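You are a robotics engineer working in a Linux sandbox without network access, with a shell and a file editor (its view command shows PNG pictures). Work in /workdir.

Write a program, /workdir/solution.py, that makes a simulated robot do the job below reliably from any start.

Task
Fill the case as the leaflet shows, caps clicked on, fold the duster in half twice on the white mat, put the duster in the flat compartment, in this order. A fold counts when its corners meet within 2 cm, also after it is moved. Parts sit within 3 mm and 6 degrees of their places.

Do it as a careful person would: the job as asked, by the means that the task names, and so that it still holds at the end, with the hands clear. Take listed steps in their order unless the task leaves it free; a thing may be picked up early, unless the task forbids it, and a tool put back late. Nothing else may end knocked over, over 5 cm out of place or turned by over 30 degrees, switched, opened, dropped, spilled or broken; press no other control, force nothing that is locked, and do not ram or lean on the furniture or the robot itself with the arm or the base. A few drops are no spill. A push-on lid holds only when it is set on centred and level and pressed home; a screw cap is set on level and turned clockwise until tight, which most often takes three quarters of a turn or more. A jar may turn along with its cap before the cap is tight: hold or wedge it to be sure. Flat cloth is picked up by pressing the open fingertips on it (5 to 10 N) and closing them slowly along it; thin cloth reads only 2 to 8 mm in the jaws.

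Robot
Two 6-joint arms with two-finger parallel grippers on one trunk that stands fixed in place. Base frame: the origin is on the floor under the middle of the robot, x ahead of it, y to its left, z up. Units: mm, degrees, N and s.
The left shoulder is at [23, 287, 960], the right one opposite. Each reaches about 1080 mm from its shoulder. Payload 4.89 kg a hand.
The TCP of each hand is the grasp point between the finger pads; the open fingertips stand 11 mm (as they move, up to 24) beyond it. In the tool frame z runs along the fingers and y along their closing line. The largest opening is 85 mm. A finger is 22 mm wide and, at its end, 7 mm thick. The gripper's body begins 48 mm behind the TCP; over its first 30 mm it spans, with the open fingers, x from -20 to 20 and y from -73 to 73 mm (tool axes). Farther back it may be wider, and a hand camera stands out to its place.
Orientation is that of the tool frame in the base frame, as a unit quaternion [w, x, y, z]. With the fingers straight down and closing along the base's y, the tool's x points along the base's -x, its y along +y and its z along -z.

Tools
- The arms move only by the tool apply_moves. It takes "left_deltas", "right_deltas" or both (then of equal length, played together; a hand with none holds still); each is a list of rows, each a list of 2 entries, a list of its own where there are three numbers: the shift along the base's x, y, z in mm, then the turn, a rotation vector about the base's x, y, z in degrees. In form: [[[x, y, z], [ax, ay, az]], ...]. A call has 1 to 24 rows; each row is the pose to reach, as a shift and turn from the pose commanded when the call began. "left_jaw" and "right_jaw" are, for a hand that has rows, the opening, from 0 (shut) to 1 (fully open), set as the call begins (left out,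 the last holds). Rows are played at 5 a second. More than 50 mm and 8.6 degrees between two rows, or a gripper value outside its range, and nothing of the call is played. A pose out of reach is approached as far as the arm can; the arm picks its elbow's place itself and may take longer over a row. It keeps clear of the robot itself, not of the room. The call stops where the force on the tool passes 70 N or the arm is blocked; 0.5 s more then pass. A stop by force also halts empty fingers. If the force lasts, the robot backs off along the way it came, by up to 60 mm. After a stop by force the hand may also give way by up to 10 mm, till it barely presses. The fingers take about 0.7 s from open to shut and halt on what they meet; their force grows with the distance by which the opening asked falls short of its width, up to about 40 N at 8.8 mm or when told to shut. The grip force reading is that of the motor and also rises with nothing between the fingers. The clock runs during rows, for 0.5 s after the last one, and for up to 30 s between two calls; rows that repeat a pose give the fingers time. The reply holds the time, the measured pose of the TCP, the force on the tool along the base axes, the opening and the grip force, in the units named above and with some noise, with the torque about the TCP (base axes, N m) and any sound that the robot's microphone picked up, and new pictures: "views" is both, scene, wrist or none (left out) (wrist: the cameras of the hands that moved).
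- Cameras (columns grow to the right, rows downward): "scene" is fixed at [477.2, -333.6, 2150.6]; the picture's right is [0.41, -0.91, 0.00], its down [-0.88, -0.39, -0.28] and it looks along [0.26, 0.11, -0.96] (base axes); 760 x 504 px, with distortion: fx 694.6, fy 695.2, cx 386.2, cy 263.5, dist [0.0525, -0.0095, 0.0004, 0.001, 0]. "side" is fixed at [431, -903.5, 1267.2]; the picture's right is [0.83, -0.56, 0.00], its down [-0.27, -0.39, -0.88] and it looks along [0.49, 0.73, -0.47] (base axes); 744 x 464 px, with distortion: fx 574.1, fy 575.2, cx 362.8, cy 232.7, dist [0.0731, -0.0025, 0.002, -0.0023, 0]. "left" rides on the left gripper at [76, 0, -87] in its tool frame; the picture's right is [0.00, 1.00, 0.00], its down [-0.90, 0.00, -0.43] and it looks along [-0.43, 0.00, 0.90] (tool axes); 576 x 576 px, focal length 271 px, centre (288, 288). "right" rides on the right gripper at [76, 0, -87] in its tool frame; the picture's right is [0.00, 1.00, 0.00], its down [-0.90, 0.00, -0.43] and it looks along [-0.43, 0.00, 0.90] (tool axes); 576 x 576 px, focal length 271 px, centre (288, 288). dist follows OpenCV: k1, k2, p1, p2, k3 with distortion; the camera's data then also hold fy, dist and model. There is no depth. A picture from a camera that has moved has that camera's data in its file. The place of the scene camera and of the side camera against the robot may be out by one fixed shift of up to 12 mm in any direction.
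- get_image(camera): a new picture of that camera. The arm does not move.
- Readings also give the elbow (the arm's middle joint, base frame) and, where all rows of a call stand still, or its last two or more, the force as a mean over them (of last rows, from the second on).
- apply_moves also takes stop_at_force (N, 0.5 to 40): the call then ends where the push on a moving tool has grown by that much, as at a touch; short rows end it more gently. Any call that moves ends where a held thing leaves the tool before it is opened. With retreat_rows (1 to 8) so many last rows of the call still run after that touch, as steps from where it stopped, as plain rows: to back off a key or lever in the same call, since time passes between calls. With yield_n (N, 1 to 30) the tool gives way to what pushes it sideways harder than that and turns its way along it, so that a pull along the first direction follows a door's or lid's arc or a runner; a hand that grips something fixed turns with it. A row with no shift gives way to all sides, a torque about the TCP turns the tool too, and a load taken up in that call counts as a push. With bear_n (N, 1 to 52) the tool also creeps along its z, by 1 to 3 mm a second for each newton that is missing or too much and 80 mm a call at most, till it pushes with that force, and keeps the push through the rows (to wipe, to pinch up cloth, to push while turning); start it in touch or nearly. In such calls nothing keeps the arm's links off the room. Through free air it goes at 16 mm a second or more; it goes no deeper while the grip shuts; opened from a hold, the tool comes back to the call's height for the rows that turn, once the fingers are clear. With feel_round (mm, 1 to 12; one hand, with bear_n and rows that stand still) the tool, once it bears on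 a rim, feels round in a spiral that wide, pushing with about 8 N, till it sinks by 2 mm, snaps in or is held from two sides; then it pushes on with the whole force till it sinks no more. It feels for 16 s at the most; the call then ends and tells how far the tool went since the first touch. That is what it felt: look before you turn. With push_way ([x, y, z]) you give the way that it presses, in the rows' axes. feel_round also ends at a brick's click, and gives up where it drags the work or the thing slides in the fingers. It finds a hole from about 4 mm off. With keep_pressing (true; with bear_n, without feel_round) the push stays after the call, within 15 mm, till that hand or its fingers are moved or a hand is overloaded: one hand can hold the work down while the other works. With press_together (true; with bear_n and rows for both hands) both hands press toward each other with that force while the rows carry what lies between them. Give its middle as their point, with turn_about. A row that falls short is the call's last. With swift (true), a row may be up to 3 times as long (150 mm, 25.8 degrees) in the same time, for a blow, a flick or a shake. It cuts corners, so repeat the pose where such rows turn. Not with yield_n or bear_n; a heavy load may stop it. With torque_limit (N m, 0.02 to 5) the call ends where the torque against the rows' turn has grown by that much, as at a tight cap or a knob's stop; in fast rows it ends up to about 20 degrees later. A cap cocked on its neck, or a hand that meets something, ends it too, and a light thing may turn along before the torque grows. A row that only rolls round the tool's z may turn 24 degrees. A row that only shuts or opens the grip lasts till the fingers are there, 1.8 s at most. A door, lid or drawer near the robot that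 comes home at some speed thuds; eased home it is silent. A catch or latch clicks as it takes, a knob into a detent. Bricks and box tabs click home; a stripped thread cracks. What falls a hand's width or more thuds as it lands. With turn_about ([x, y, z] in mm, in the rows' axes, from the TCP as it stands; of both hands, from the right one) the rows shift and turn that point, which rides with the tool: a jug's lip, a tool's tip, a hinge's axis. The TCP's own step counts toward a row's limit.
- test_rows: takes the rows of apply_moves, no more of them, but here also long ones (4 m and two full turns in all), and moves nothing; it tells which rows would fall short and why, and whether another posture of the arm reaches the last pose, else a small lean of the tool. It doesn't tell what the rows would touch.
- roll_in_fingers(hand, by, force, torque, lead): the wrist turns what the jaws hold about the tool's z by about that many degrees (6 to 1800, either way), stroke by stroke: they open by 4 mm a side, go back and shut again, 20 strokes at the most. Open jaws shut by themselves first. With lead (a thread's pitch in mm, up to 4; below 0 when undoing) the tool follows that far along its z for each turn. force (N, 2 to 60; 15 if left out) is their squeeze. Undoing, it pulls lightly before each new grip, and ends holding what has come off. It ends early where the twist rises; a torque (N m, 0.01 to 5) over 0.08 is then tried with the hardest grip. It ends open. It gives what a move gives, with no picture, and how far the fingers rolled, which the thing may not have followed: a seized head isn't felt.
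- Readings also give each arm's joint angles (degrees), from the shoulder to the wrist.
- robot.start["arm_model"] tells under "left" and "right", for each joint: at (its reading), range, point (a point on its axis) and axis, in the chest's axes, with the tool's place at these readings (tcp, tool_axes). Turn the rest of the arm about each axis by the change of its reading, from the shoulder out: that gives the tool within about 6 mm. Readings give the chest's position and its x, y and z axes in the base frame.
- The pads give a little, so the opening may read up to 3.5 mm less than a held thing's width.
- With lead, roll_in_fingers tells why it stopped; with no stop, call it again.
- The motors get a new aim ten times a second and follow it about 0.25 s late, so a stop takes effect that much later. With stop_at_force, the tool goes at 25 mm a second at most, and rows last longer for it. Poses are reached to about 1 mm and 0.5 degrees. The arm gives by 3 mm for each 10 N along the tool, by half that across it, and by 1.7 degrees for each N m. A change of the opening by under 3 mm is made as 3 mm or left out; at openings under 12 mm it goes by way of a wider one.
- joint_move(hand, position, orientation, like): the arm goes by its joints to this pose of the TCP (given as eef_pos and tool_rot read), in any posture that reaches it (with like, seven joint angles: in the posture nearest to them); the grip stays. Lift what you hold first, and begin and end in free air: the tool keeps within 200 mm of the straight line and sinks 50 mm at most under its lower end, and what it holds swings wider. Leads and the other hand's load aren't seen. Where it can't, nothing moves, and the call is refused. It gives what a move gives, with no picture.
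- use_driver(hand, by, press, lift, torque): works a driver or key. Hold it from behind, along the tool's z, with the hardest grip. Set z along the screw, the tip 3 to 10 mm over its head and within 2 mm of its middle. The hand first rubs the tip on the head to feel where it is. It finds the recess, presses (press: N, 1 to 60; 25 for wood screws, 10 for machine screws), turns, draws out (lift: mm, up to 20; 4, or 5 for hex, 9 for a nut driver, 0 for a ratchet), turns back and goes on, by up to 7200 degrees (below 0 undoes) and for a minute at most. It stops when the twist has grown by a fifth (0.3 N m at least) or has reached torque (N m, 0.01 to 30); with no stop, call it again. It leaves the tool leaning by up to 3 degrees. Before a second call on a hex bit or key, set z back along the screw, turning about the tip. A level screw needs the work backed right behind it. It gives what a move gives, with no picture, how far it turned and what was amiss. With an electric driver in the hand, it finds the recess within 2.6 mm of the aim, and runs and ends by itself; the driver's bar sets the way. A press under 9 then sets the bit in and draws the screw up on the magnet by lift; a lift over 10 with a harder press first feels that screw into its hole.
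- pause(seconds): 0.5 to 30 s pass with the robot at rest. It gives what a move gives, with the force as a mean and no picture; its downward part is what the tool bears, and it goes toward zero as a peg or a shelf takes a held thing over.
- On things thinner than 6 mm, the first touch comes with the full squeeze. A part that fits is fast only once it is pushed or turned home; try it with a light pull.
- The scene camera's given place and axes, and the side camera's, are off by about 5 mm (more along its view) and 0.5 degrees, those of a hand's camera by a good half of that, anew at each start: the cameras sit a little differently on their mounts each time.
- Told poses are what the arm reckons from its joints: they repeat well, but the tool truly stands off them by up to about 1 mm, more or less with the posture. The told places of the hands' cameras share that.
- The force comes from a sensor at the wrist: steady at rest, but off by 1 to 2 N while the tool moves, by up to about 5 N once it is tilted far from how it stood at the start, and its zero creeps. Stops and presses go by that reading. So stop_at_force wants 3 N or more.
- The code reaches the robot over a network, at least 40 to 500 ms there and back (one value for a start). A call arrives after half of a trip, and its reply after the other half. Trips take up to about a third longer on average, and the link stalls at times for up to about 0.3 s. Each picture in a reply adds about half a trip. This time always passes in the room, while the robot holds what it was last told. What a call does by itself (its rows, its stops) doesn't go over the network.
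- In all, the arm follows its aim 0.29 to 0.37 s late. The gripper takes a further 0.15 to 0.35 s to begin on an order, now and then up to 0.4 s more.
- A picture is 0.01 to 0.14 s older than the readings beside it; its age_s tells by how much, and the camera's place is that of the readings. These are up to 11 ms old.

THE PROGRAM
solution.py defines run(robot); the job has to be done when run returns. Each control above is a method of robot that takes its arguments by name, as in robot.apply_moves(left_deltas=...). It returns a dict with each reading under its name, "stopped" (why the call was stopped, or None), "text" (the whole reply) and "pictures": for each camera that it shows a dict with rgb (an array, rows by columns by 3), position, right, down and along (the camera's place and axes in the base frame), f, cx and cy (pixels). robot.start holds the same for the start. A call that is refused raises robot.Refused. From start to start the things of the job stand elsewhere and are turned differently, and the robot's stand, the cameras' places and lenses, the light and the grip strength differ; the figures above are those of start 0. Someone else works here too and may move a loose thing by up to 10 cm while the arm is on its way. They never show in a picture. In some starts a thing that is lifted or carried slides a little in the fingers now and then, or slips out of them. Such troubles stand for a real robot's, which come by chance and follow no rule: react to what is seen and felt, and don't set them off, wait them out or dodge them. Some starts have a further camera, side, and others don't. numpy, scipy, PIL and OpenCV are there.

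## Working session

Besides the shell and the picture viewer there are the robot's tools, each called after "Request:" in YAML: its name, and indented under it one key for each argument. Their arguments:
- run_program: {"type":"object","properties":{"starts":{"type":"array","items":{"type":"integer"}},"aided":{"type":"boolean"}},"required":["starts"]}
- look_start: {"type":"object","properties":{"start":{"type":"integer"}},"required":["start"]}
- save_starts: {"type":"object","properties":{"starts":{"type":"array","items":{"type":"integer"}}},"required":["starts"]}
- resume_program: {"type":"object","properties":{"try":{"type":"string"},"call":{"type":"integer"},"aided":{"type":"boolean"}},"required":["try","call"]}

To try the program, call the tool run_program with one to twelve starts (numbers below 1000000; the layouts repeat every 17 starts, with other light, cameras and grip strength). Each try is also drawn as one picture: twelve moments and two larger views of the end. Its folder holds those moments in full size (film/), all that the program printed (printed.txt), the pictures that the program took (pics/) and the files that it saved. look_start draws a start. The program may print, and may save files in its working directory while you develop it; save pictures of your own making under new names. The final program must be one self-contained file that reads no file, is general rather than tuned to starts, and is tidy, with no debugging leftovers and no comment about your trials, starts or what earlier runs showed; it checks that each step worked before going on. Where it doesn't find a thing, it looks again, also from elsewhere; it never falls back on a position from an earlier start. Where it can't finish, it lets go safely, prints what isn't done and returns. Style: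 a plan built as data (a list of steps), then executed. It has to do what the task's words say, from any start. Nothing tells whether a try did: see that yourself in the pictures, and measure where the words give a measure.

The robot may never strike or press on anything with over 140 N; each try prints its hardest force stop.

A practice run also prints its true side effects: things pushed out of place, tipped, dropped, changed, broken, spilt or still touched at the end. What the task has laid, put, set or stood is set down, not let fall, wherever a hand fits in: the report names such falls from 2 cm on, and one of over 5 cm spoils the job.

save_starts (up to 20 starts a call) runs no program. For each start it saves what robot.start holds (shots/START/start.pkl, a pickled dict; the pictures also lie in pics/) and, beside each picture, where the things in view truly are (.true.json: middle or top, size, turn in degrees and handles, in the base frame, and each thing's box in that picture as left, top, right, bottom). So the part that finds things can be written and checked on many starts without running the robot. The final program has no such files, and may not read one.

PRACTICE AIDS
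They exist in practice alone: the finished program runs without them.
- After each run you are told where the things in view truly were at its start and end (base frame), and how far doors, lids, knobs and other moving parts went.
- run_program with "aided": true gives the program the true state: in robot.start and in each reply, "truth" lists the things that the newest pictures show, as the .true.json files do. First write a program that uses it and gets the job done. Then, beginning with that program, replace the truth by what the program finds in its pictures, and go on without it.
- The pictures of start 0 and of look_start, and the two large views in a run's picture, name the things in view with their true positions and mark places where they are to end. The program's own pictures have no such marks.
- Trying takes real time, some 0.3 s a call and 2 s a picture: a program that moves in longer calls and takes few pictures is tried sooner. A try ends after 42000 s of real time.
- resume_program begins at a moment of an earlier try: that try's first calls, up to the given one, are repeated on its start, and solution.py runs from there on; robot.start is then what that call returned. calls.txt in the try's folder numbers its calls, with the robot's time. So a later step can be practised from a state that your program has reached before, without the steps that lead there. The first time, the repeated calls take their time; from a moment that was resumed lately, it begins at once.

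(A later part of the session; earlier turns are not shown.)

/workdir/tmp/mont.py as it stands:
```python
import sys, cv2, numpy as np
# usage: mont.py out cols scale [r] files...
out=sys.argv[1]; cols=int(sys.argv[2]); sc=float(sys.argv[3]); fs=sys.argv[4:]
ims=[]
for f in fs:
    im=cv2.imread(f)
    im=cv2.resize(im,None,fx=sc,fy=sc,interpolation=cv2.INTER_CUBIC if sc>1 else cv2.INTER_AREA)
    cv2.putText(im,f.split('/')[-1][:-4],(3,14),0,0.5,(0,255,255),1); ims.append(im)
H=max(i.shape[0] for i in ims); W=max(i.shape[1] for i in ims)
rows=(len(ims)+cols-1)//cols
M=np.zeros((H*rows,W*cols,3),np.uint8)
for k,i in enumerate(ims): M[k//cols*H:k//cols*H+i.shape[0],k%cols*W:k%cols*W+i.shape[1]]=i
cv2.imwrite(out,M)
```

```bash
cd /workdir && cat src/e_bench.py
```

```text
# ---------------------------------------------------------------- filling the case

LEVEL = TABLE + 150  # at this height the empty hand passes over every part
WORKSPACE = (vec(750, -100), vec(600, 800))  # middle and half size of what the arms can reach
YARD = (vec(20, -230), vec(350, 340))  # the same for where parts may stand, in the case's axes
SURVEY = [(-10, -240, 320), (150, -240, 280), (-110, -130, 230), (170, -100, 230), (-80, -390, 230),
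          (170, -390, 230), (40, -260, 200), (-170, 20, 260)]
PARKED = {LEFT: (vec(330, 620, 1080), tool(20)), RIGHT: (vec(300, -680, 1080), tool(-30))}
DOWN = [0, 0, -1]


def fingertips(gap):
    """How far the fingertips stand beyond the TCP at an opening."""
    return float(np.sqrt(57.5 ** 2 - (gap / 2 - 5.7) ** 2) - 33)


def hand_shape(gap):
    """The hand as balls (x, y, z, radius) in the tool frame."""
    half, tip = gap / 2, fingertips(gap)
    finger = [(8, half + 3.5, tip - 3, 3.5), (8, half + 4, tip - 13, 4), (8, half + 5, tip - 24, 5),
              (7, half + 7, tip - 35, 7), (8, half + 16, tip - 47, 8), (8, half + 25, tip - 51, 8),
              (8, 58, -68, 10), (10, 12, -58, 10)]
    balls = [(x * i, y * side, z, r) for x, y, z, r in finger for i in (-1, 0, 1) for side in (-1, 1)]
    balls += [(0, 0, z, 42) for z in (-110, -150, -190)] + [(81, 0, -98, 27), (55, 0, -115, 22)]
    return np.array(balls, float)


class Bench:
    """Moves the parts from the table into the case, with the right hand."""

    def __init__(self, rig):
        self.rig = rig
        self.case = None
        self.loose = []  # (kind's name, place) of what is known to stand on the table
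        self.left = {name: kind.count for name, kind in KINDS.items()}
        self.tops = {}  # height reached by each part in the case, cap included
        self.carried = None  # (kind's name, pose at which it was taken)

    # ---- where things are

    def hover(self, position, rotation, level=LEVEL, **options):
        above = at(position, level)
        goal = (above, self.rig.arms[RIGHT].eased(above, rotation, 8))
        return self.rig.travel({RIGHT: goal}, min(level, LEVEL + 40), dwell=1, **options)

    def sight_dots(self, place, height, swing=0.0, beyond=0.0, half=190):
        """(view, dot pixels) with the hand above a place."""
        radial = self.rig.arms[RIGHT].radial(place)
        self.hover(place + heading(radial) * beyond, tool(radial + swing), TABLE + height)
        view = self.rig.view(RIGHT)
        return view, find_dots(view, place, half)

    def locate_case(self):
        """Find the case, and by its dots how the hand camera sits."""
        rig = self.rig
        rig.travel({LEFT: PARKED[LEFT]}, LEVEL + 100)
        guesses = guess_case(rig.view("scene"), *WORKSPACE)[:1]
        for attempt in range(8):
            if not guesses:
                rig.travel({RIGHT: PARKED[RIGHT]}, LEVEL + 100)
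                guesses = guess_case(rig.view("scene"), *WORKSPACE) + [vec(x, -120) for x in (480, 680, 880)]
            sightings = [self.sight_dots(guesses.pop(0) + DOTS["yellow"], 320, half=260)]
            if len(sightings[0][1]) < 3:
                continue
            rough = case_from(*sightings[0])
            middle = rough.place(DOTS["yellow"])
            sightings += [self.sight_dots(middle, *pose) for pose in ((160, -70, -15), (150, 0, 40), (160, 70, -15))]
            mount, pose, misfit = fit_mount(sightings, dot_errors, [*rough.middle, rough.yaw])
            self.case = Case(pose[:2], pose[2])
            if misfit < 2.5 and all(dots for _, dots in sightings):
                rig.mounts[RIGHT] = mount
                return
            guesses.insert(0, self.case.middle)
        raise Trouble("the case was not found")

    def follow_case(self):
        """Measure the case anew, from elsewhere if need be."""
        view, middle = self.rig.view(RIGHT), self.case.place(DOTS["yellow"])
        dots, level = find_dots(view, middle, 150), self.rig.position(RIGHT)[2] - TABLE
        for height, beyond in ((max(level, 170), -20), (260, -30), (320, 50), (320, -110)):
            if not dots:
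                view, dots = self.sight_dots(middle, height, beyond=beyond, half=260)
        if not dots:
            raise Trouble("the case is no longer in sight")
        self.case = case_from(view, dots)

    def notice(self, view):
        """Bring the list of loose parts up to date with a picture; returns those that it shows."""
        masks, shown = colours(view), []
        for name in self.tops:
            view.hide(envelope(name, at(self.case.place(HOLES[name]), BED)))
        reach = 0.95 * (view.position[2] - TABLE)
        for name in (name for name in KINDS if self.left[name]):
            plan, score, seen = likeness(view, masks, name, at(view.position, TABLE), reach)
            places = plan.places()
            local = self.case.local(places)
            seen &= np.linalg.norm(places - view.position[:2], axis=2) < reach
            score *= seen & (np.abs(local) > CASE / 2 + 5).any(2) & (np.abs(local - YARD[0]) < YARD[1]).all(2)
            known = [place for other, place in self.loose if other == name]
            found = [place for likely, place in plan.peaks(score, 0.3, 36, 8)
                     if likely > 0.62 or any(norm(place - old) < 12 for old in known)][:self.left[name]]
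            hidden = [old for old in known if all(norm(old - place) > 30 for place in found)
                      and not (seen & (np.linalg.norm(places - old, axis=2) < 6)).sum() > 24]
            self.loose = [entry for entry in self.loose if entry[0] != name]
            self.loose += [(name, place) for place in (found + hidden)[:self.left[name]]]
            for place in found:
                view.hide(envelope(name, at(place, TABLE)))
                shown.append((name, place))
        return shown

    def survey(self, wanted=None):
        """Look over the table from one place after another, until the wanted part (or all) is known."""
        for x, y, height in SURVEY:
            self.hover(self.case.place((x, y)), tool(0), TABLE + height, jaw=JAW_MAX)
            self.notice(self.rig.view(RIGHT))
            names = [name for name, _ in self.loose]
            if wanted in names or len(names) == sum(self.left.values()):
                return
        if wanted:
            raise Trouble(f"no {wanted} stands on the table")

    def shows(self, name, hole, floor):
        """Whether the hand's camera finds a part at its place in the case."""
        view, foot = self.rig.view(RIGHT), at(self.case.place(HOLES[hole]), floor)
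        _, score, _ = likeness(view, colours(view), name, foot, 40)
        return score[18:23, 18:23].max() > 0.3 and norm(fit_part(view, name, foot) - foot[:2]) < 2.6

    # ---- how the hand fits in

    def columns(self, skip):
        """Everything that stands, but for the thing at `skip`, as rows of (x, y, radius, top)."""
        things = [(name, place, TABLE + KINDS[name].height) for name, place in self.loose]
        things += [(name, self.case.place(HOLES[name]), top) for name, top in self.tops.items()]
        rows = [(0, 0, 0, 0)]
        for name, place, top in things:
            if norm(place - skip) > 12:
                rows += [(*place, 22.5, top - 34), (*place, 5, top)] if name == "blower" else \
                    [(*place, KINDS[name].radius + 2, top)]
        return np.array(rows, float)

    def clearance(self, position, rotation, gap, target):
        """Least distance of the hand from the other parts, the case and whatever stands behind them."""
        shape = hand_shape(gap)
        balls = position + rotation.apply(shape[:, :3])
        columns = self.columns(target)
        aside = np.linalg.norm(balls[:, None, :2] - columns[:, :2], axis=2) - columns[:, 2]
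        parts = np.hypot(np.maximum(aside, 0), np.maximum(balls[:, 2:] - columns[:, 3], 0)).min(1)
        beyond = np.maximum(np.abs(self.case.local(balls)) - CASE / 2, 0)
        case = np.hypot(np.linalg.norm(beyond, axis=1), np.maximum(balls[:, 2] - WALL, 0))
        limit = max(target[0] + 38, self.case.middle[0] + CASE[0] / 2)
        leaflet = limit + 0.33 * (balls[:, 2] - TABLE) - balls[:, 0]
        return float((np.minimum(np.minimum(parts, case), leaflet) - shape[:, 3]).min())

    def hold_pose(self, name, foot, yaw, lean):
        """Tool pose that holds a part whose foot is at the given point."""
        kind, rotation = KINDS[name], tool(yaw, lean)
        tip = fingertips(2 * kind.radius)
        if kind.grip:
            return foot + UP * kind.grip - rotation.apply(UP) * (tip - 13), rotation
        sine = np.sin(np.radians(lean))
        tips = foot + at(heading(yaw) * 9 * sine, 2 + 11 * abs(sine))
        return tips - rotation.apply(UP) * tip, rotation

    def best_yaw(self, name, foot, lean, gap):
        """(cost, yaw) of the best way to have the hand round a part at this lean."""
        arm, options = self.rig.arms[RIGHT], [(np.inf, 0)]
        for swing in range(-96, 97, 8):
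            yaw = arm.radial(foot) + swing
            pose = self.hold_pose(name, foot, yaw, lean)
            if arm.slack(*pose) > 12:
                room = self.clearance(*pose, gap, foot[:2])
                options.append((abs(swing) / 12 + 3 * max(12 - room, 0) + 20 * max(3 - room, 0), yaw))
        return min(options)

    def plan_hold(self, name, source, target):
        """One lean, with a yaw for taking the part and a yaw for setting it down."""
        width = 2 * KINDS[name].radius
        options = []
        for lean in (lean for lean in range(-40, 50, 4) if name != "blower" or abs(lean) >= 28):
            (take, first), (put, second) = (self.best_yaw(name, foot, lean, width + extra)
                                            for foot, extra in ((source, 14), (target, 9)))
            options.append((take + put + abs(lean) / 2, lean, first, second))
        cost, lean, first, second = min(options)
        if cost == np.inf:
            raise Trouble(f"the {name} is out of reach")
        return lean, first, second

    # ---- moving parts

    def lower(self, position, rotation, by_feel, **options):
        """Go down to a pose, the last millimetres by feel; returns by how much the hand stays above it."""
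        if not self.rig.go(RIGHT, position + UP * by_feel, rotation, step=32, dwell=1, **options):
            self.rig.go(RIGHT, position, rotation, stop_at_force=8)
        return self.rig.position(RIGHT)[2] - position[2]

    def holds(self, name):
        """Whether the part is in the jaws; the blower's rubber gives."""
        squeeze = 2 * KINDS[name].radius - self.rig.gap(RIGHT)
        return -2.5 < squeeze < (17 if name == "blower" else 8) and self.rig.reading["right_gripper_force"] > 10

    def let_go(self, name):
        self.rig.stay([RIGHT], jaw=2 * KINDS[name].radius + 9)
        self.carried = None
        self.hover(self.rig.position(RIGHT), self.rig.rotation(RIGHT), LEVEL + 15, step=35)

    def put_back(self):
        """Stand the part in the hand where it was taken from."""
        name, (position, rotation) = self.carried
        self.hover(position, rotation, position[2] + 125)
        self.lower(position - UP * 8, rotation, 30)
        self.let_go(name)

    def take(self, name, target):
        """Pick a part up; returns the lean and the yaw at which to set it down on the target, or None."""
        rig, kind = self.rig, KINDS[name]
        if name not in dict(self.loose):
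            self.survey(name)
        place = dict(self.loose)[name]
        lean, yaw, last_yaw = self.plan_hold(name, at(place, TABLE), target)
        self.hover(*self.hold_pose(name, at(place, TABLE), yaw, lean), LEVEL + 15 * (kind.height > 70), jaw=JAW_MAX)
        view = rig.view(RIGHT)
        near = [seen for other, seen in self.notice(view) if other == name and norm(seen - place) < 20]
        if not near:
            self.loose = [entry for entry in self.loose if entry[1] is not place]
            return None
        place, opening = fit_part(view, name, at(near[0], TABLE)), 2 * kind.radius + 14
        if self.clearance(*self.hold_pose(name, at(place, TABLE), yaw, lean), opening, place) < 3:
            lean, yaw, last_yaw = self.plan_hold(name, at(place, TABLE), target)
            self.hover(*self.hold_pose(name, at(place, TABLE), yaw, lean), LEVEL + 15)
        position, rotation = self.hold_pose(name, at(place, TABLE), yaw, lean)
        if self.lower(position, rotation, min(kind.height - kind.grip, 30) + 16, jaw=opening) < 3:
            rig.stay([RIGHT], jaw=0)
        self.loose = [entry for entry in self.loose if norm(entry[1] - place) > 20]
        if not self.holds(name):
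            self.let_go(name)
            return None
        self.carried = (name, (position, rotation))
        return lean, last_yaw

    def aim(self, name, hole, floor, lean, yaw):
        """Carry the part above its place; returns the pose that has it home, or None if it was lost."""
        for _ in range(3):
            position, rotation = self.hold_pose(name, at(self.case.place(HOLES[hole]), floor), yaw, lean)
            level = max(position[2] - floor + BED + 114, LEVEL)
            self.hover(position, rotation, level)
            if not self.holds(name):
                return None
            self.follow_case()
            foot = at(self.case.place(HOLES[hole]), floor)
            if norm(self.hold_pose(name, foot, yaw, lean)[0] - position) < 8:
                break
        position, rotation = self.hold_pose(name, foot, yaw, lean)
        if norm(self.rig.position(RIGHT)[:2] - position[:2]) > 10:
            self.hover(position, rotation, level)
        return (position, rotation) if self.holds(name) else None

    def bring(self, name, hole, floor, depth):
        """Fetch a part and lower it until it has gone `depth` mm into or over what takes it."""
        rig = self.rig
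        for _ in range(7):
            hold = self.take(name, at(self.case.place(HOLES[hole]), floor))
            for search in (4, 6) if hold else ():
                pose = self.aim(name, hole, floor, *hold)
                if not pose:
                    break
                short = self.lower(pose[0] - UP * 6, pose[1], depth + 18) - 6
                if short > 2.5:
                    found = rig.stay([RIGHT], bear_n=16, feel_round=search, push_way=DOWN)
                    short = rig.position(RIGHT)[2] - pose[0][2] - (depth - 8 if found else 0)
                if short < 2.5 and self.holds(name):
                    return
            if self.carried and self.holds(name):
                self.put_back()
            self.carried = None
        raise Trouble(f"the {name} could not be brought to its place")

    def confirm(self, name, hole, floor):
        """Whether a part is seen at its place, if need be after a second look from elsewhere."""
        if self.shows(name, hole, floor):
            return True
        place = self.case.place(HOLES[hole])
        self.hover(place - (25, 0), tool(self.rig.arms[RIGHT].radial(place)), LEVEL + 50, jaw=JAW_MAX)
        self.follow_case()
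        return self.shows(name, hole, floor)

    def seat(self, name):
        """Stand a part in its hole."""
        for _ in range(3):
            self.bring(name, name, BED, RIM - BED)
            self.let_go(name)
            if self.confirm(name, name, BED):
                self.left[name] -= 1
                self.tops[name] = BED + KINDS[name].height
                return
        raise Trouble(f"the {name} does not sit in its hole")

    def press(self, hole, floor):
        """Push a cap home with the shut fingertips; returns whether it clicked or is down."""
        rig, snaps = self.rig, self.rig.snaps
        top = at(self.case.place(HOLES[hole]), floor + 14)
        for lean in range(0, 50, 4):
            yaw = rig.arms[RIGHT].radial(top)
            tips = top + at(heading(yaw) * 9 * bool(lean), 11 * np.sin(np.radians(lean)))
            rotation = tool(yaw, lean)
            position = tips - rotation.apply(UP) * TIP
            if rig.arms[RIGHT].slack(position, rotation) > 12:
                break
        self.hover(position, rotation, LEVEL + 15, jaw=0)
        self.lower(position - UP * 4, rotation, 24)
        for force in (35, 52):
            if rig.snaps == snaps:
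                rig.stay([RIGHT], bear_n=force, push_way=DOWN, dwell=5)
        down = rig.position(RIGHT)[2] - position[2] < 1
        self.hover(position, rotation, LEVEL + 15, step=35)
        return rig.snaps > snaps or down

    def cap(self, name, hole):
        """Set a cap on a part in the case and click it home."""
        rig, floor = self.rig, self.tops[hole] - OVERLAP
        for _ in range(3):
            snaps = rig.snaps
            self.bring(name, hole, floor, OVERLAP)
            if rig.snaps == snaps:
                rig.shift([RIGHT], UP * -10, step=3, dwell=1)
            self.let_go(name)
            if (rig.snaps > snaps or self.press(hole, floor)) and self.confirm(name, hole, floor):
                self.left[name] -= 1
                self.tops[hole] = floor + KINDS[name].height
                return
        raise Trouble(f"the {name} is not on")
```

```bash
cd /workdir; cat exp/dev.py; cat exp/lib2.py; cat exp/x_cloth.py
```

```text
# ================================================================ dev hooks (not part of the final program)
import time, pickle, os, traceback, sys
np.set_printoptions(suppress=True)
T0=time.time(); DEV={'n':0,'truth':None,'img':0}
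def P(*a):
    with open('log.txt','a') as f: print(*a,file=f)
def thing(name):
    r=[t for t in (DEV['truth'] or []) if t['name']==name]
    return r[0] if r else None
def true_corners():
    d=thing('duster'); return None if d is None else np.array(d['own_corners'])
_init=Rig.__init__
def _rinit(s,robot):
    if 'arm_model' not in robot.start:
        st=pickle.load(open('/workdir/shots/1/start.pkl','rb')); robot.start['arm_model']=st['arm_model']
    DEV['truth']=robot.start.get('truth'); _init(s,robot)
Rig.__init__=_rinit
_call=Rig.call
def _c(s,control,**a):
    r=_call(s,control,**a); DEV['n']+=1
    if r.get('truth'): DEV['truth']=r['truth']
    fr=[f.name for f in traceback.extract_stack()[:-1] if f.name not in('move','go','shift','stay','travel','view','run','<module>','follow','_c','wrapped','_run_module_as_main','_run_code','snap')][-2:]
    hs=[h for h in HANDS if h+'_deltas' in a or a.get('hand')==h]
    ex=[l for l in r['text'].split('\n') if not l.startswith(('left_','right_','chest','t:','left joints','right joints')) and l.strip() and control!='get_image']
    d=thing('duster') if DEV.get('cloth') else None
    P('#%d t=%.0f r=%.0f'%(DEV['n'],s.reading['t'],time.time()-T0),'/'.join(fr),control if control!='apply_moves' else '',*['%s%s F%s g%.1f/%.0f'%(h[0],s.position(h),s.force(h).round(0).astype(int),s.gap(h),s.reading[h+'_gripper_force']) for h in hs],
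      '' if d is None else ('%s '%str(np.array(d['own_corners']).astype(int).tolist()).replace(' ','') if DEV['cloth']>1 or control=='get_image' else '')+'%.2f z%d'%(d['lies_open'],d['top_z']),' | '.join(ex).replace('stopped in row','STOP').replace('; the commanded pose','#').split('#')[0].replace('the force on the tool changed by as much as was asked','force')[:500])
    return r
Rig.call=_c
NAMES={'red eyepiece':'red eyepiece','yellow eyepiece':'yellow eyepiece','blue eyepiece':'blue eyepiece','brass extender tube':'tube','lens fluid bottle':'bottle','orange dust blower':'blower','white eye cap':'white cap','green tube cap':'green cap','teal bottle cap':'teal cap'}
def tr(name): return [(t['centre'],t['tilt']) for t in (DEV['truth'] or []) if NAMES.get(t['name'])==name]
def spy(owner,name,after=None):
    f=owner[name] if isinstance(owner,dict) else getattr(owner,name)
    def wrapped(*a,**k):
        if after is None: P('=====',name,[x for x in a[1:] if isinstance(x,(str,int,float))])
        r=f(*a,**k)
        if after: P('  >>',name,after(r,*a))
        return r
    if isinstance(owner,dict): owner[name]=wrapped
    else: setattr(owner,name,wrapped)
spy(Bench,'seat'); spy(Bench,'cap'); spy(Bench,'survey'); spy(Bench,'put_back'); spy(Bench,'press')
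spy(Bench,'plan_hold',lambda r,*a:np.round(r))
spy(Bench,'lower',lambda r,*a:round(r,1))
spy(Bench,'shows',lambda r,s,n,*a:(r,tr(n)))
spy(Bench,'follow_case',lambda r,s:(s.case.middle.round(1),round(s.case.yaw,2)))
spy(Bench,'notice',lambda r,s,v:(len(r),len(s.loose),sum(s.left.values()),'WRONG' if DEV['truth'] and any(tr(n) and min(norm(np.array(c[:2])-p) for c,_ in tr(n))>10 for n,p in s.loose) else '',' '.join('%s%s'%(n[:3]+n[-3:],p.round().astype(int).tolist()) for n,p in s.loose)))
spy(globals(),'fit_part',lambda r,v,n,f:(n,r.round(1),(r-f[:2]).round(1),min([(np.array(c[:2])-r).round(1).tolist() for c,_ in tr(n)],key=norm,default=None)))
spy(globals(),'fit_mount',lambda r,s,*a:(r[0].round(2),r[1].round(1),round(r[2],2),[len(d) for _,d in s]))
if 1:
    _oi=Outline.__init__
    def _o(s,plan,*a,**k):
        name='o%03d'%DEV['n']; C=true_corners()
        im=np.clip(plan.rgb[:,:,::-1]*(215/np.percentile(plan.rgb,97)),0,255).astype(np.uint8).copy()
        pickle.dump(dict(rgb=plan.rgb.astype(np.uint8),seen=plan.seen,origin=plan.origin,scale=plan.scale,true=C),open(name+'.pkl','wb'))
        try: _oi(s,plan,*a,**k)
        except Trouble: cv2.imwrite(name+'.png',im); raise
        cv2.polylines(im,[plan.cell(s.points).round().astype(np.int32)],True,(0,255,0),1)
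        if C is not None:
            for i,c in enumerate(C): cv2.circle(im,tuple(plan.cell(c).round().astype(int).tolist()),4,(0,0,255),-1 if c[2]<747 else 1)
        im=np.ascontiguousarray(im.transpose(1,0,2)[::-1,::-1]); H,W=im.shape[:2]
        def near(t): return '' if C is None else '*%d'%np.linalg.norm(C[:,:2]-t.place,axis=1).argmin() if np.linalg.norm(C[:,:2]-t.place,axis=1).min()<9 else ''
        for t in s.tips:
            x,y=plan.cell(t.place)
            if t.score>0.04: cv2.putText(im,'%d'%(100*t.score),(int(W-y),int(H-x)),0,0.7,(255,120,0),2)
        cv2.putText(im,'cover %.2f %s'%(s.cover,'' if s.whole else 'cut'),(200,90),0,0.9,(0,255,255),2)
        cv2.imwrite(name+'.png',im[60:-60,20:-80]); P('OUTLINE',name,'cover %.3f'%s.cover,'whole',s.whole,'tips',' '.join('%s%s:%.2f'%(t.place.round().astype(int).tolist(),near(t),t.score) for t in s.tips if t.score>0.08 or near(t)),*quad(s))
    Outline.__init__=_o
    for _n in ('open_by_edge','open_by_corner','lay_flat','drape','halve','quarter','stow'): spy(Duster,_n)
    spy(Duster,'scoop',lambda r,s,h,*a:(r,h,s.rig.gap(h),'yaw %.0f in %.0f'%(s.yaw(h),bearing(a[1])),'lean %.0f'%np.degrees(np.arccos(-s.rig.rotation(h).apply(UP)[2]))))
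    spy(Duster,'pinch',lambda r,s,*a:(r,[s.rig.gap(h) for h in HANDS]))
    _ld=Duster.load
    def _l(s,h,n):
        r=_ld(s,h,n); P('  load',r.round(1)); return r
    Duster.load=_l
    def quad(s):
        if s.cover<0.2: return []
        Q=s.corners(); C=true_corners(); out=['\n  QUAD sides',[round(norm(Q[i]-Q[i-1])) for i in (1,2,3,0)],'gaps',[round(np.linalg.norm(s.points-q,axis=1).min()) for q in Q]]
        if C is not None:
            D=sorted(round(norm(a-b)) for a,b in itertools.combinations(C,2))
            out+=['TRUE d',D if D[0]<45 else '',str([(C[i]-at(Q[np.linalg.norm(Q-C[i,:2],axis=1).argmin()],742)).round().astype(int).tolist() for i in range(4)]).replace(' ','')]
        return out
def cloth_setup(robot):
    rig=Rig(robot); DEV['cloth']=1; b=Bench(rig)
    c=thing('eyepiece case'); m=thing('white mat')
    if c is None or m is None:
        rig.call('get_image',camera='scene'); c=thing('eyepiece case'); m=thing('white mat')
    b.case=Case(c['centre'][:2],c['yaw']+90)
    b.tops={n:BED+KINDS[n].height+3 for n in HOLES}
    d=Duster(rig,b); d.mat=np.array(m['top'][:2])
    return rig,b,d
def variant():
    q=open('/workdir/exp/queue').read().strip().split('\n'); open('/workdir/exp/queue','w').write('\n'.join(q[1:])); P('NOTE',q[0]); return eval('dict(%s)'%q[0])
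MOUNTS={(740,200):[0.94,-0.85,7.59,0.07,-0.24,-0.09],(790,300):[0.68,-1.47,7.06,0.16,-0.25,-0.09],(440,50):[2.46,1.22,3.17,-0.04,-0.08,-0.05]}
def setup(robot):
    rig,b,d=cloth_setup(robot); DEV['cloth']=2
    rig.mounts[LEFT]=np.array(MOUNTS.get(tuple(d.mat.round().astype(int).tolist()),[0,0,4,0,0,0]),float)
    return rig,b,d
def tilted(way,angle):
    "fingertips swing towards way"
    return Rotation.from_rotvec(at(heading(bearing(way)-90),0)*angle,degrees=True)
def run(robot):
    try: run1(robot)
    except Trouble as e: P('TROUBLE',e)

def run(robot):
    rig,b,d=cloth_setup(robot); DEV['cloth']=2; tops=b.tops; b.tops={}
    try:
        b.locate_case(); d.locate_mat(); b.tops=tops
        P('MAT',d.mat,thing('white mat')['top'])
        d.spread(); d.halve(); d.quarter(); d.stow()
    except Trouble as e: P('TROUBLE',e)
```

```bash
cd /workdir && cat exp/x_flip.py; cat exp/x_page.py; cat tmp/sum.py; cat tmp/show.py; cat build.sh
```

```text
def release(d,hand,out,gap=20,run=45):
    rig=d.rig; r=rig.rotation(hand); y=r.apply(vec(0,1,0)); y*=np.sign(y[2])
    rig.go(hand,rig.position(hand)+y*gap/2,r,jaw=gap,dwell=2)
    rig.shift([hand],-r.apply(UP)*run+at(out*10,0),step=15)
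    rig.shift([hand],UP*60,step=30); d.holding.discard(hand)
def flip(d,quad,u,v,ang,tilt,over=0,top=0.9,land=10):
    a,b,c,e=quad; rig=d.rig
    first,last=heading(bearing(b-a)+90),heading(bearing(c-e)+90)
    inward=heading(bearing(first)+ang); out=heading(bearing(last)-ang)
    if not d.scoop(LEFT,b+unit(a-b)*u+first*v,inward,2,then_turn=-2*ang): d.let_go(); return
    rig.stay([LEFT],dwell=2)
    start,end=d.tips(LEFT)[:2],c+unit(e-c)*u-last*(v-over)
    swing,yaw=wrap(bearing(out)-bearing(inward)),d.yaw(LEFT); R=norm(end-start)/2*top
    arc=((0.03,0.2),(0.2,0.73),(0.45,1),(0.7,0.83),(0.9,0.45),(1,land/R))
    path=[(at(start+(end-start)*f,d.floor+h*R),tilted(-heading(bearing(inward)+swing*f),tilt*ramp(f,0.3,0.9))*tool(yaw+swing*f)) for f,h in arc]
    d.carry({LEFT:path},step=30,dwell=1)
    release(d,LEFT,out)



def iron(d,pin,out,run,spare=2,force=6):
    rig=d.rig; rot=tool(bearing(out)-90)
    st=lambda gap,h=0: d.stance(pin+out*gap/2,tilted(out,np.degrees(np.arctan(spare/(max(gap,20)+7))))*rot,gap,h)
    rig.travel({LEFT:st(0,35)},d.floor+70,jaw=0); rig.go(LEFT,*st(0,6),step=22)
    d.bear({LEFT:st(0)},force,dwell=2); last=0
    for gap in np.linspace(0,run,5)[1:]:
        p,r=st(gap); rig.go(LEFT,at(p,rig.position(LEFT)[2]+p[2]-st(last)[0][2]),r,bear_n=force,push_way=DOWN,jaw=gap,dwell=1); last=gap
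    rig.shift([LEFT],UP*40,step=30,dwell=3)
def stamp(d,spot,yaw,force,dwell):
    rig=d.rig; st=lambda h: d.stance(spot,tool(yaw),0,h)
    rig.travel({LEFT:st(28)},d.floor+50,jaw=0); rig.go(LEFT,*st(3),step=22)
    rig.stay([LEFT],bear_n=force,push_way=DOWN,dwell=dwell)
    rig.shift([LEFT],UP*30,step=30,dwell=3)
def stow2(d,quad,D=34,f=0.5,spare=0.8,H=45,plies=4):
    a,b,c,e=quad; rig=d.rig
    inward=heading(bearing(b-a)+90)
    if d.scoop(LEFT,a+(b-a)*f+inward*D,inward,plies,spare):
        case=d.bench.case; home,way=case.place(COMPARTMENT+((f-0.5)*135,0)),heading(case.yaw-90)
        held,rotation=tool(d.yaw(LEFT)),tool(d.yaw(LEFT)+wrap(bearing(-way)-bearing(inward)))
        d.carry({LEFT:[(at(d.tips(LEFT)[:2]-inward*10,d.floor+15),held)]},step=10,dwell=2)
        d.carry({LEFT:[(at(home-way*150,d.floor+H),rotation)]},step=20)
        d.carry({LEFT:[(at(home+way*5,d.floor+H),rotation),(at(home+way*(76-D),BED+10),rotation)]},step=20)
    d.let_go(opening=14)

def run1(robot):
    rig,b,d=setup(robot); V=variant(); I=V.pop('I',()); S=V.pop('S'); T=V.pop('T',())
    quad=Outline(Plan(rig.view(LEFT),d.mat,340,d.floor+5)).corners()
    a,b_,c,e=quad; last=heading(bearing(c-e)+90)
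    if V.pop('pre',0): stamp(d,c+unit(e-c)*16-last*14,0,25,10)
    flip(d,quad,**V)
    for u,run,spare in I:
        iron(d,c+unit(e-c)*u-last*54,last,run,spare)
    for u,v,f,w in T: stamp(d,c+unit(e-c)*u-last*v,0,f,w)
    quad=d.look(target=d.mat+(-60,55),distance=220,height=5).corners()
    stow2(d,quad,**S)
    d.look(target=b.case.place(COMPARTMENT),distance=220,height=8)
def run(robot):
    try: run1(robot)
    except Trouble as e: P('TROUBLE',e)
def page(d,hand,tip,inward,G=54,c=10,path=((6,10),(16,24),(30,38),(48,48)),then=((62,46),(66,30)),step=46,plies=1):
    rig=d.rig; rise=plies*PLY; pin=tip+inward*(G-8)
    _,upright=d.grip_rotation(hand,pin-inward*G/2,inward)
    def stance(gap,height=0.0):
        tipped=Rotation.from_rotvec(at(heading(bearing(inward)-90),0)*np.arctan(rise/(max(gap,14)+7)))
        return d.stance(pin-inward*gap/2,tipped*upright,gap,height)
    rig.travel({hand:stance(G,30)},d.floor+75,jaw=G); rig.go(hand,*stance(G,rise+4),step=22,dwell=2)
    idle=d.load(hand,inward)
    for _ in range(3):
        d.bear({hand:stance(G)},8,dwell=2)
        moment,force=d.load(hand,inward)-idle; outer=np.clip(moment/max(force,1)/(G/2+3.5),-1,1)
        if abs(outer)<0.5: break
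        rise=max(rise-0.9*outer,0)
    gap=G-8-c
    d.bear({hand:stance(gap)},8,jaw=gap,dwell=2)
    p0=rig.position(hand); leg=lambda pts:[(p0+at(inward*s,z),None) for s,z in pts]
    rig.move({hand:leg(path)},step=step)
    C=true_corners(); i=np.linalg.norm(C[:,:2]-tip,axis=1).argmin(); rel=lambda:(round(float((true_corners()[i,:2]-tip)@inward)),int(true_corners()[i,2]-742),'top',thing('duster')['top_z']-742)
    P('RES up',rel(),'pad',c+path[-1][0],path[-1][1])
    if thing('duster')['top_z']>742+25:
        rig.view(hand)
        for pt in then: rig.move({hand:leg([pt])},step=10); P('RES   then',rel(),'pad',c+pt[0],pt[1])
        rig.view(hand)
        rig.move({hand:leg([(then[-1][0]-20,then[-1][1]),(-20,25)])},step=10,dwell=2); P('RES   back',rel())
    rig.shift([hand],UP*20)
def run1(robot):
    rig,b,d=setup(robot)
    rig.shift([LEFT],UP*2)
    for k,kw in ((3,{}),(3,dict(c=4,G=44,path=((2,8),(8,22),(20,36),(40,48)))),(0,{}),(3,dict(c=18,G=64,path=((2,10),(8,24),(22,38),(40,48)))),
                 (3,dict(c=8,G=40,path=((40,45),))),('e',dict(c=10,G=60))):
        C=true_corners()
        if k=='e': tip=(C[2,:2]+C[3,:2])/2+(0,4); i=heading(-90)
        else: tip=C[k,:2]; i=unit(C[(k+2)%4,:2]-tip)
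        P('RES ---',k,kw); page(d,LEFT,tip,i,**kw)
import sys,re,glob,os,subprocess
fs=[]
for r in sys.argv[1:]:
  for d in sorted(glob.glob('/workdir/runs/%s*'%r)):
    print('==',d.split('/')[-1]); out=''; big=False
    for l in open(d+'/log.txt'):
        l=l.rstrip()
        if l.startswith('OUTLINE'):
            w=l.split(); big=float(w[3])>0.85 or folded if 'folded' in dir() else float(w[3])>0.85; out+=' [%s %.2f]'%(w[1],float(w[3]))
        elif 'QUAD' in l and big: out+=re.sub(r', ',',',l.replace('  QUAD sides','').replace('TRUE d ',''))
        elif l.startswith('====='):
            n=l.split()[1]
            if n in('open_by_edge','open_by_corner','halve','quarter','stow','unfold'): out+='\n'+n; folded=n in('halve','quarter','stow')
            elif n=='lay_flat': out+=' flat'
            elif n=='drape' and l.endswith(' 1]'): out+=' widen'
            elif n!='drape': out+=' '+n
        elif '>> scoop' in l:
            m=re.search(r"\((\w+), '(\w)\w+', ([\d.]+)",l); out+=' %s%s%s'%(m[2].upper(),m[3],'' if m[1]=='True' else '!')
        elif '>> pinch' in l: out+=' '+l.split('pinch')[1]
        elif 'TROUB' in l or l.startswith('NOTE'): out+='\n'+l
        elif l.startswith('#') and ('STOP' in l and not re.search(r'hand\): force$',l) or 'would' in l or 'short' in l): out+=' <<%s %s>>'%(l.split()[0],l[l.find('STOP'):][:90])
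    print(out); folded=False
    fs+=sorted(glob.glob(d+'/o*.png'))[-int(os.environ.get('N',99)):]
if os.environ.get('N')!='0': subprocess.run(['python3','/workdir/tmp/mont.py','/workdir/tmp/m.png',os.environ.get('C','7'),os.environ.get('S','0.4')]+fs)
import sys,re,glob,os,cv2,numpy as np
N=int(os.environ.get('N',1)); PAT=os.environ.get('PAT','.'); fs=[]
for r in sys.argv[1:]:
  for d in sorted(glob.glob('/workdir/runs/%s*'%r)):
    print('==',d.split('/')[-1]); last=None
    for l in open(d+'/log.txt'):
        l=l.rstrip()
        if l.startswith('#'):
            l=re.sub(r' r=\d+| F\[[-0-9 ]+\]' if not os.environ.get('F') else r' r=\d+','',l); l=re.sub(r'(\d{3})\.\d?',r'\1',l); l=re.sub(r'run1/?','',l); l=re.sub(r' +',' ',l)
            m=re.search(r'\[\[.*\]\]',l)
            if m:
                if m.group()==last: l=l.replace(last,'"')
                last=m.group()
        if re.search(PAT,l): print(l[:220])
    if N: fs+=sorted(glob.glob(d+'/pics/*_%s.png'%os.environ.get('CAM','left')))[-N:]
if fs:
    ims=[cv2.resize(cv2.imread(f)[20:400,60:516],None,fx=1.0,fy=1.0,interpolation=cv2.INTER_CUBIC) for f in fs]
    while len(ims)>3 and len(ims)%3: ims.append(ims[0]*0)
    cv2.imwrite('/workdir/tmp/m.png',np.vstack([np.hstack(ims[i:i+3]) for i in range(0,len(ims),3)]))
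#!/bin/bash
# ./build.sh            -> clean program ; ./build.sh exp/x.py -> with dev hooks (+ experiment overriding run)
cd /workdir
if [ -z "$1" ]; then cat src/*.py > solution.py; else cat src/*.py exp/dev.py "$@" > solution.py; fi
python3 -c "exec(compile(open('solution.py').read(),'solution.py','exec'))" && wc -l solution.py; date
```

```bash
cd /workdir && ls runs | tail -40 | tr '\n' ' '; C=7 S=0.42 python3 tmp/sum.py 031 | cut -c1-330; cat exp/x_ear.py
```

```text
011_start2 011_start7 012_start7 013_start7 014_start7 015_start7 016_start7 017_start7 018_start7 019_start7 020_start7 021_start7 022_start7 023_start7 024_start7 025_start7 026_start7 027_start7 028_start7 029_start7 030_start14 030_start2 030_start3 031_start14 031_start2 031_start9 032_start9 033_start9 034_start9 035_start9 036_start9 037_start9 038_start9 039_start9 040_start9 041_start9 042_start9 043_start9 044_start14 045_start14 == 031_start14
 [o022 0.19]
open_by_corner L1.5 [o037 0.40] R2.5 flat [o057 0.97] [272,262,266,267] gaps [10,3,4,8]  [[1,-3,2],[14,10,13],[7,1,2],[3,-1,1]]
halve [o058 0.97] [272,262,266,267] gaps [10,3,4,8]  [[1,-3,2],[13,10,13],[7,1,2],[3,-1,1]]  (True, [4.5, 7.5])
quarter [o069 0.49] [130,282,133,269] gaps [1,17,5,2] [16,39,235,248,273,285] [[-18,-2,12],[-12,35,1],[-4,1,7],[2,-12,1]] L2.5
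stow [o084 0.27] [138,147,129,146] gaps [8,1,3,2] [16,30,35,46,49,56] [[-29,-10,3],[-18,-53,15],[-1,0,8],[6,-13,1]] L4.5 [o098 0.26] [132,150,131,139] gaps [3,1,5,2] [18,28,30,45,54,64] [[-24,-24,7],[-19,-67,18],[-2,-5,13],[4,-20,4]]
== 031_start2
 [o022 0.21]
open_by_corner L1.6 [o037 0.43] R1.9 flat [o060 0.47]
open_by_corner L6.8 [o074 0.46] R4.3 widen [o091 0.68] [o095 0.65]
open_by_corner L4.3 <<#106 STOP 4 (left hand): the held thing left the tool>> [o110 0.64]
open_by_corner L1.9 [o125 0.35] R2.9 widen [o142 0.39] [o146 0.35]
open_by_corner L1.9 [o161 0.29] R2.4 widen [o176 0.29] R1.6 flat [o196 0.86] [257,264,231,249] gaps [4,5,9,4]  [[-9,18,2],[-5,-5,8],[3,2,4],[7,15,1]]
open_by_edge L2.9 R1.9 flat
TROUBLE the duster could not be spread out
== 031_start9
 [o022 0.20]
open_by_corner L3.3 [o036 0.38] [o040 0.38]
open_by_corner L2.2 [o052 0.38] R3.7 widen [o068 0.69] R1.5 flat [o088 0.84]
open_by_edge L1.9 R1.5 flat [o118 0.94] [252,270,261,264] gaps [1,7,4,1]  [[-16,4,12],[-7,4,9],[-6,-3,12],[-4,-9,17]]
open_by_edge L1.5 R2.2 flat [o147 0.98] [270,269,270,264] gaps [8,6,14,4]  [[1,1,1],[4,4,2],[3,2,4],[-16,-12,1]]
halve [o148 0.98] [270,268,270,264] gaps [8,6,14,4]  [[1,1,1],[4,4,2],[3,2,4],[-16,-12,1]]  (True, [1.9, 1.9])
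quarter [o159 0.48] [127,271,133,264] gaps [1,8,11,2] [9,14,257,260,267,270] [[-2,-1,1],[-11,9,6],[-11,-2,8],[-5,-5,2]] L6.7
stow [o175 0.26] [138,149,129,135] gaps [2,12,1,4] [18,18,21,22,27,32] [[-5,-9,26],[-11,-25,20],[-2,-29,1],[-13,-15,1]] L6.7 [o189 0.25] [135,145,137,127] gaps [2,10,6,3] [23,24,26,32,35,41] [[-6,-13,23],[-17,-36,18],[2,-37,4],[0,-2,4]]
def run(robot):
    try: run1(robot)
    except Trouble as e: P('TROUBLE',e)
def st(d,hand,spot,closing,gap,h):
    r=d.grip_rotation(hand,spot,closing)[1]; return d.stance(spot,r,gap,h)
def pin(d,hand,spot,closing,force=25):
    rig=d.rig
    rig.travel({hand:st(d,hand,spot,closing,0,30)},d.floor+90,jaw=0); rig.go(hand,*st(d,hand,spot,closing,0,3),step=22)
    rig.stay([hand],bear_n=force,push_way=DOWN,dwell=3,keep_pressing=True)
def stroke(d,hand,a,b,closing,force,dwell=1):
    rig=d.rig; r=d.grip_rotation(hand,a,closing)[1]
    rig.travel({hand:d.stance(a,r,0,30)},d.floor+50,jaw=0); rig.go(hand,*d.stance(a,r,0,3),step=22)
    rig.stay([hand],bear_n=force,push_way=DOWN,dwell=dwell)
    if b is not None: d.bear({hand:d.stance(b,r,0,0)},force,step=8)
    rig.shift([hand],UP*35,step=30,dwell=4)
def peek(d,hand,spot,yaw,lean=35):
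    d.rig.travel({hand:d.rig.viewpoint(hand,at(spot,d.floor),175,yaw,lean)},d.floor+100,jaw=JAW_MAX,dwell=1); d.rig.view(hand)
def run1(robot):
    rig,b,d=setup(robot)
    c1=vec(645,150); i1=heading(45)
    peek(d,RIGHT,c1+i1*15,45,0)
    pin(d,LEFT,c1+i1*170,heading(-45))
    P('T1'); stroke(d,RIGHT,c1+i1*55,c1-i1*12,heading(135),5)
    P('T2'); stroke(d,RIGHT,c1+i1*55,c1-i1*12,heading(135),12)
    P('T3'); stroke(d,RIGHT,c1+i1*55,c1+i1*14,heading(135),8); 
    P('T4'); stroke(d,RIGHT,c1+i1*15,None,heading(135),45,15)
    P('T5'); stroke(d,RIGHT,c1+i1*28,None,heading(135),45,15)
    rig.shift([LEFT],UP*60,step=30)
    rig.travel({LEFT:(vec(600,450,950),tool(0))},900)
    peek(d,RIGHT,c1+i1*15,45,0)
    rig.travel({RIGHT:PARKED[RIGHT]},LEVEL)
    C=true_corners(); c=C[3,:2]; i=unit(C[1,:2]-c)
    P('T6 scoop + inward release')
    d.scoop(LEFT,c+i*28,i,1); rig.stay([LEFT],dwell=3); r=rig.rotation(LEFT); p=d.tips(LEFT)[:2]
    rig.shift([LEFT],UP*30,step=20,dwell=3); rig.go(LEFT,*d.stance(p,r,0,2),step=20)
    rig.stay([LEFT],bear_n=5,push_way=DOWN,dwell=1)
    for gap in (12,24,36): d.bear({LEFT:d.stance(p+i*gap/2,r,gap,0)},6,jaw=gap,dwell=1)
    d.bear({LEFT:d.stance(p-i*(36/2),r,36,0)},6,step=8)
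    rig.shift([LEFT],UP*40,step=30,dwell=4)
    peek(d,LEFT,c+i*15,0,0)
    C=true_corners(); c=C[0,:2]; i=unit(C[2,:2]-c)
    P('T7 cross pinch')
    spot=c+i*40; d.pinch({LEFT:spot},heading(bearing(i)+90)); rig.stay([LEFT],dwell=3); r=rig.rotation(LEFT)
    rig.shift([LEFT],UP*30,step=20,dwell=3); rig.go(LEFT,*d.stance(spot,r,0,2),step=20)
    rig.stay([LEFT],bear_n=5,push_way=DOWN,dwell=1)
    for gap in (20,40,52): d.bear({LEFT:d.stance(spot,r,gap,0)},8,jaw=gap,dwell=1)
    rig.shift([LEFT],UP*40,step=30,dwell=4)
    peek(d,LEFT,c+i*15,-20,10)
```

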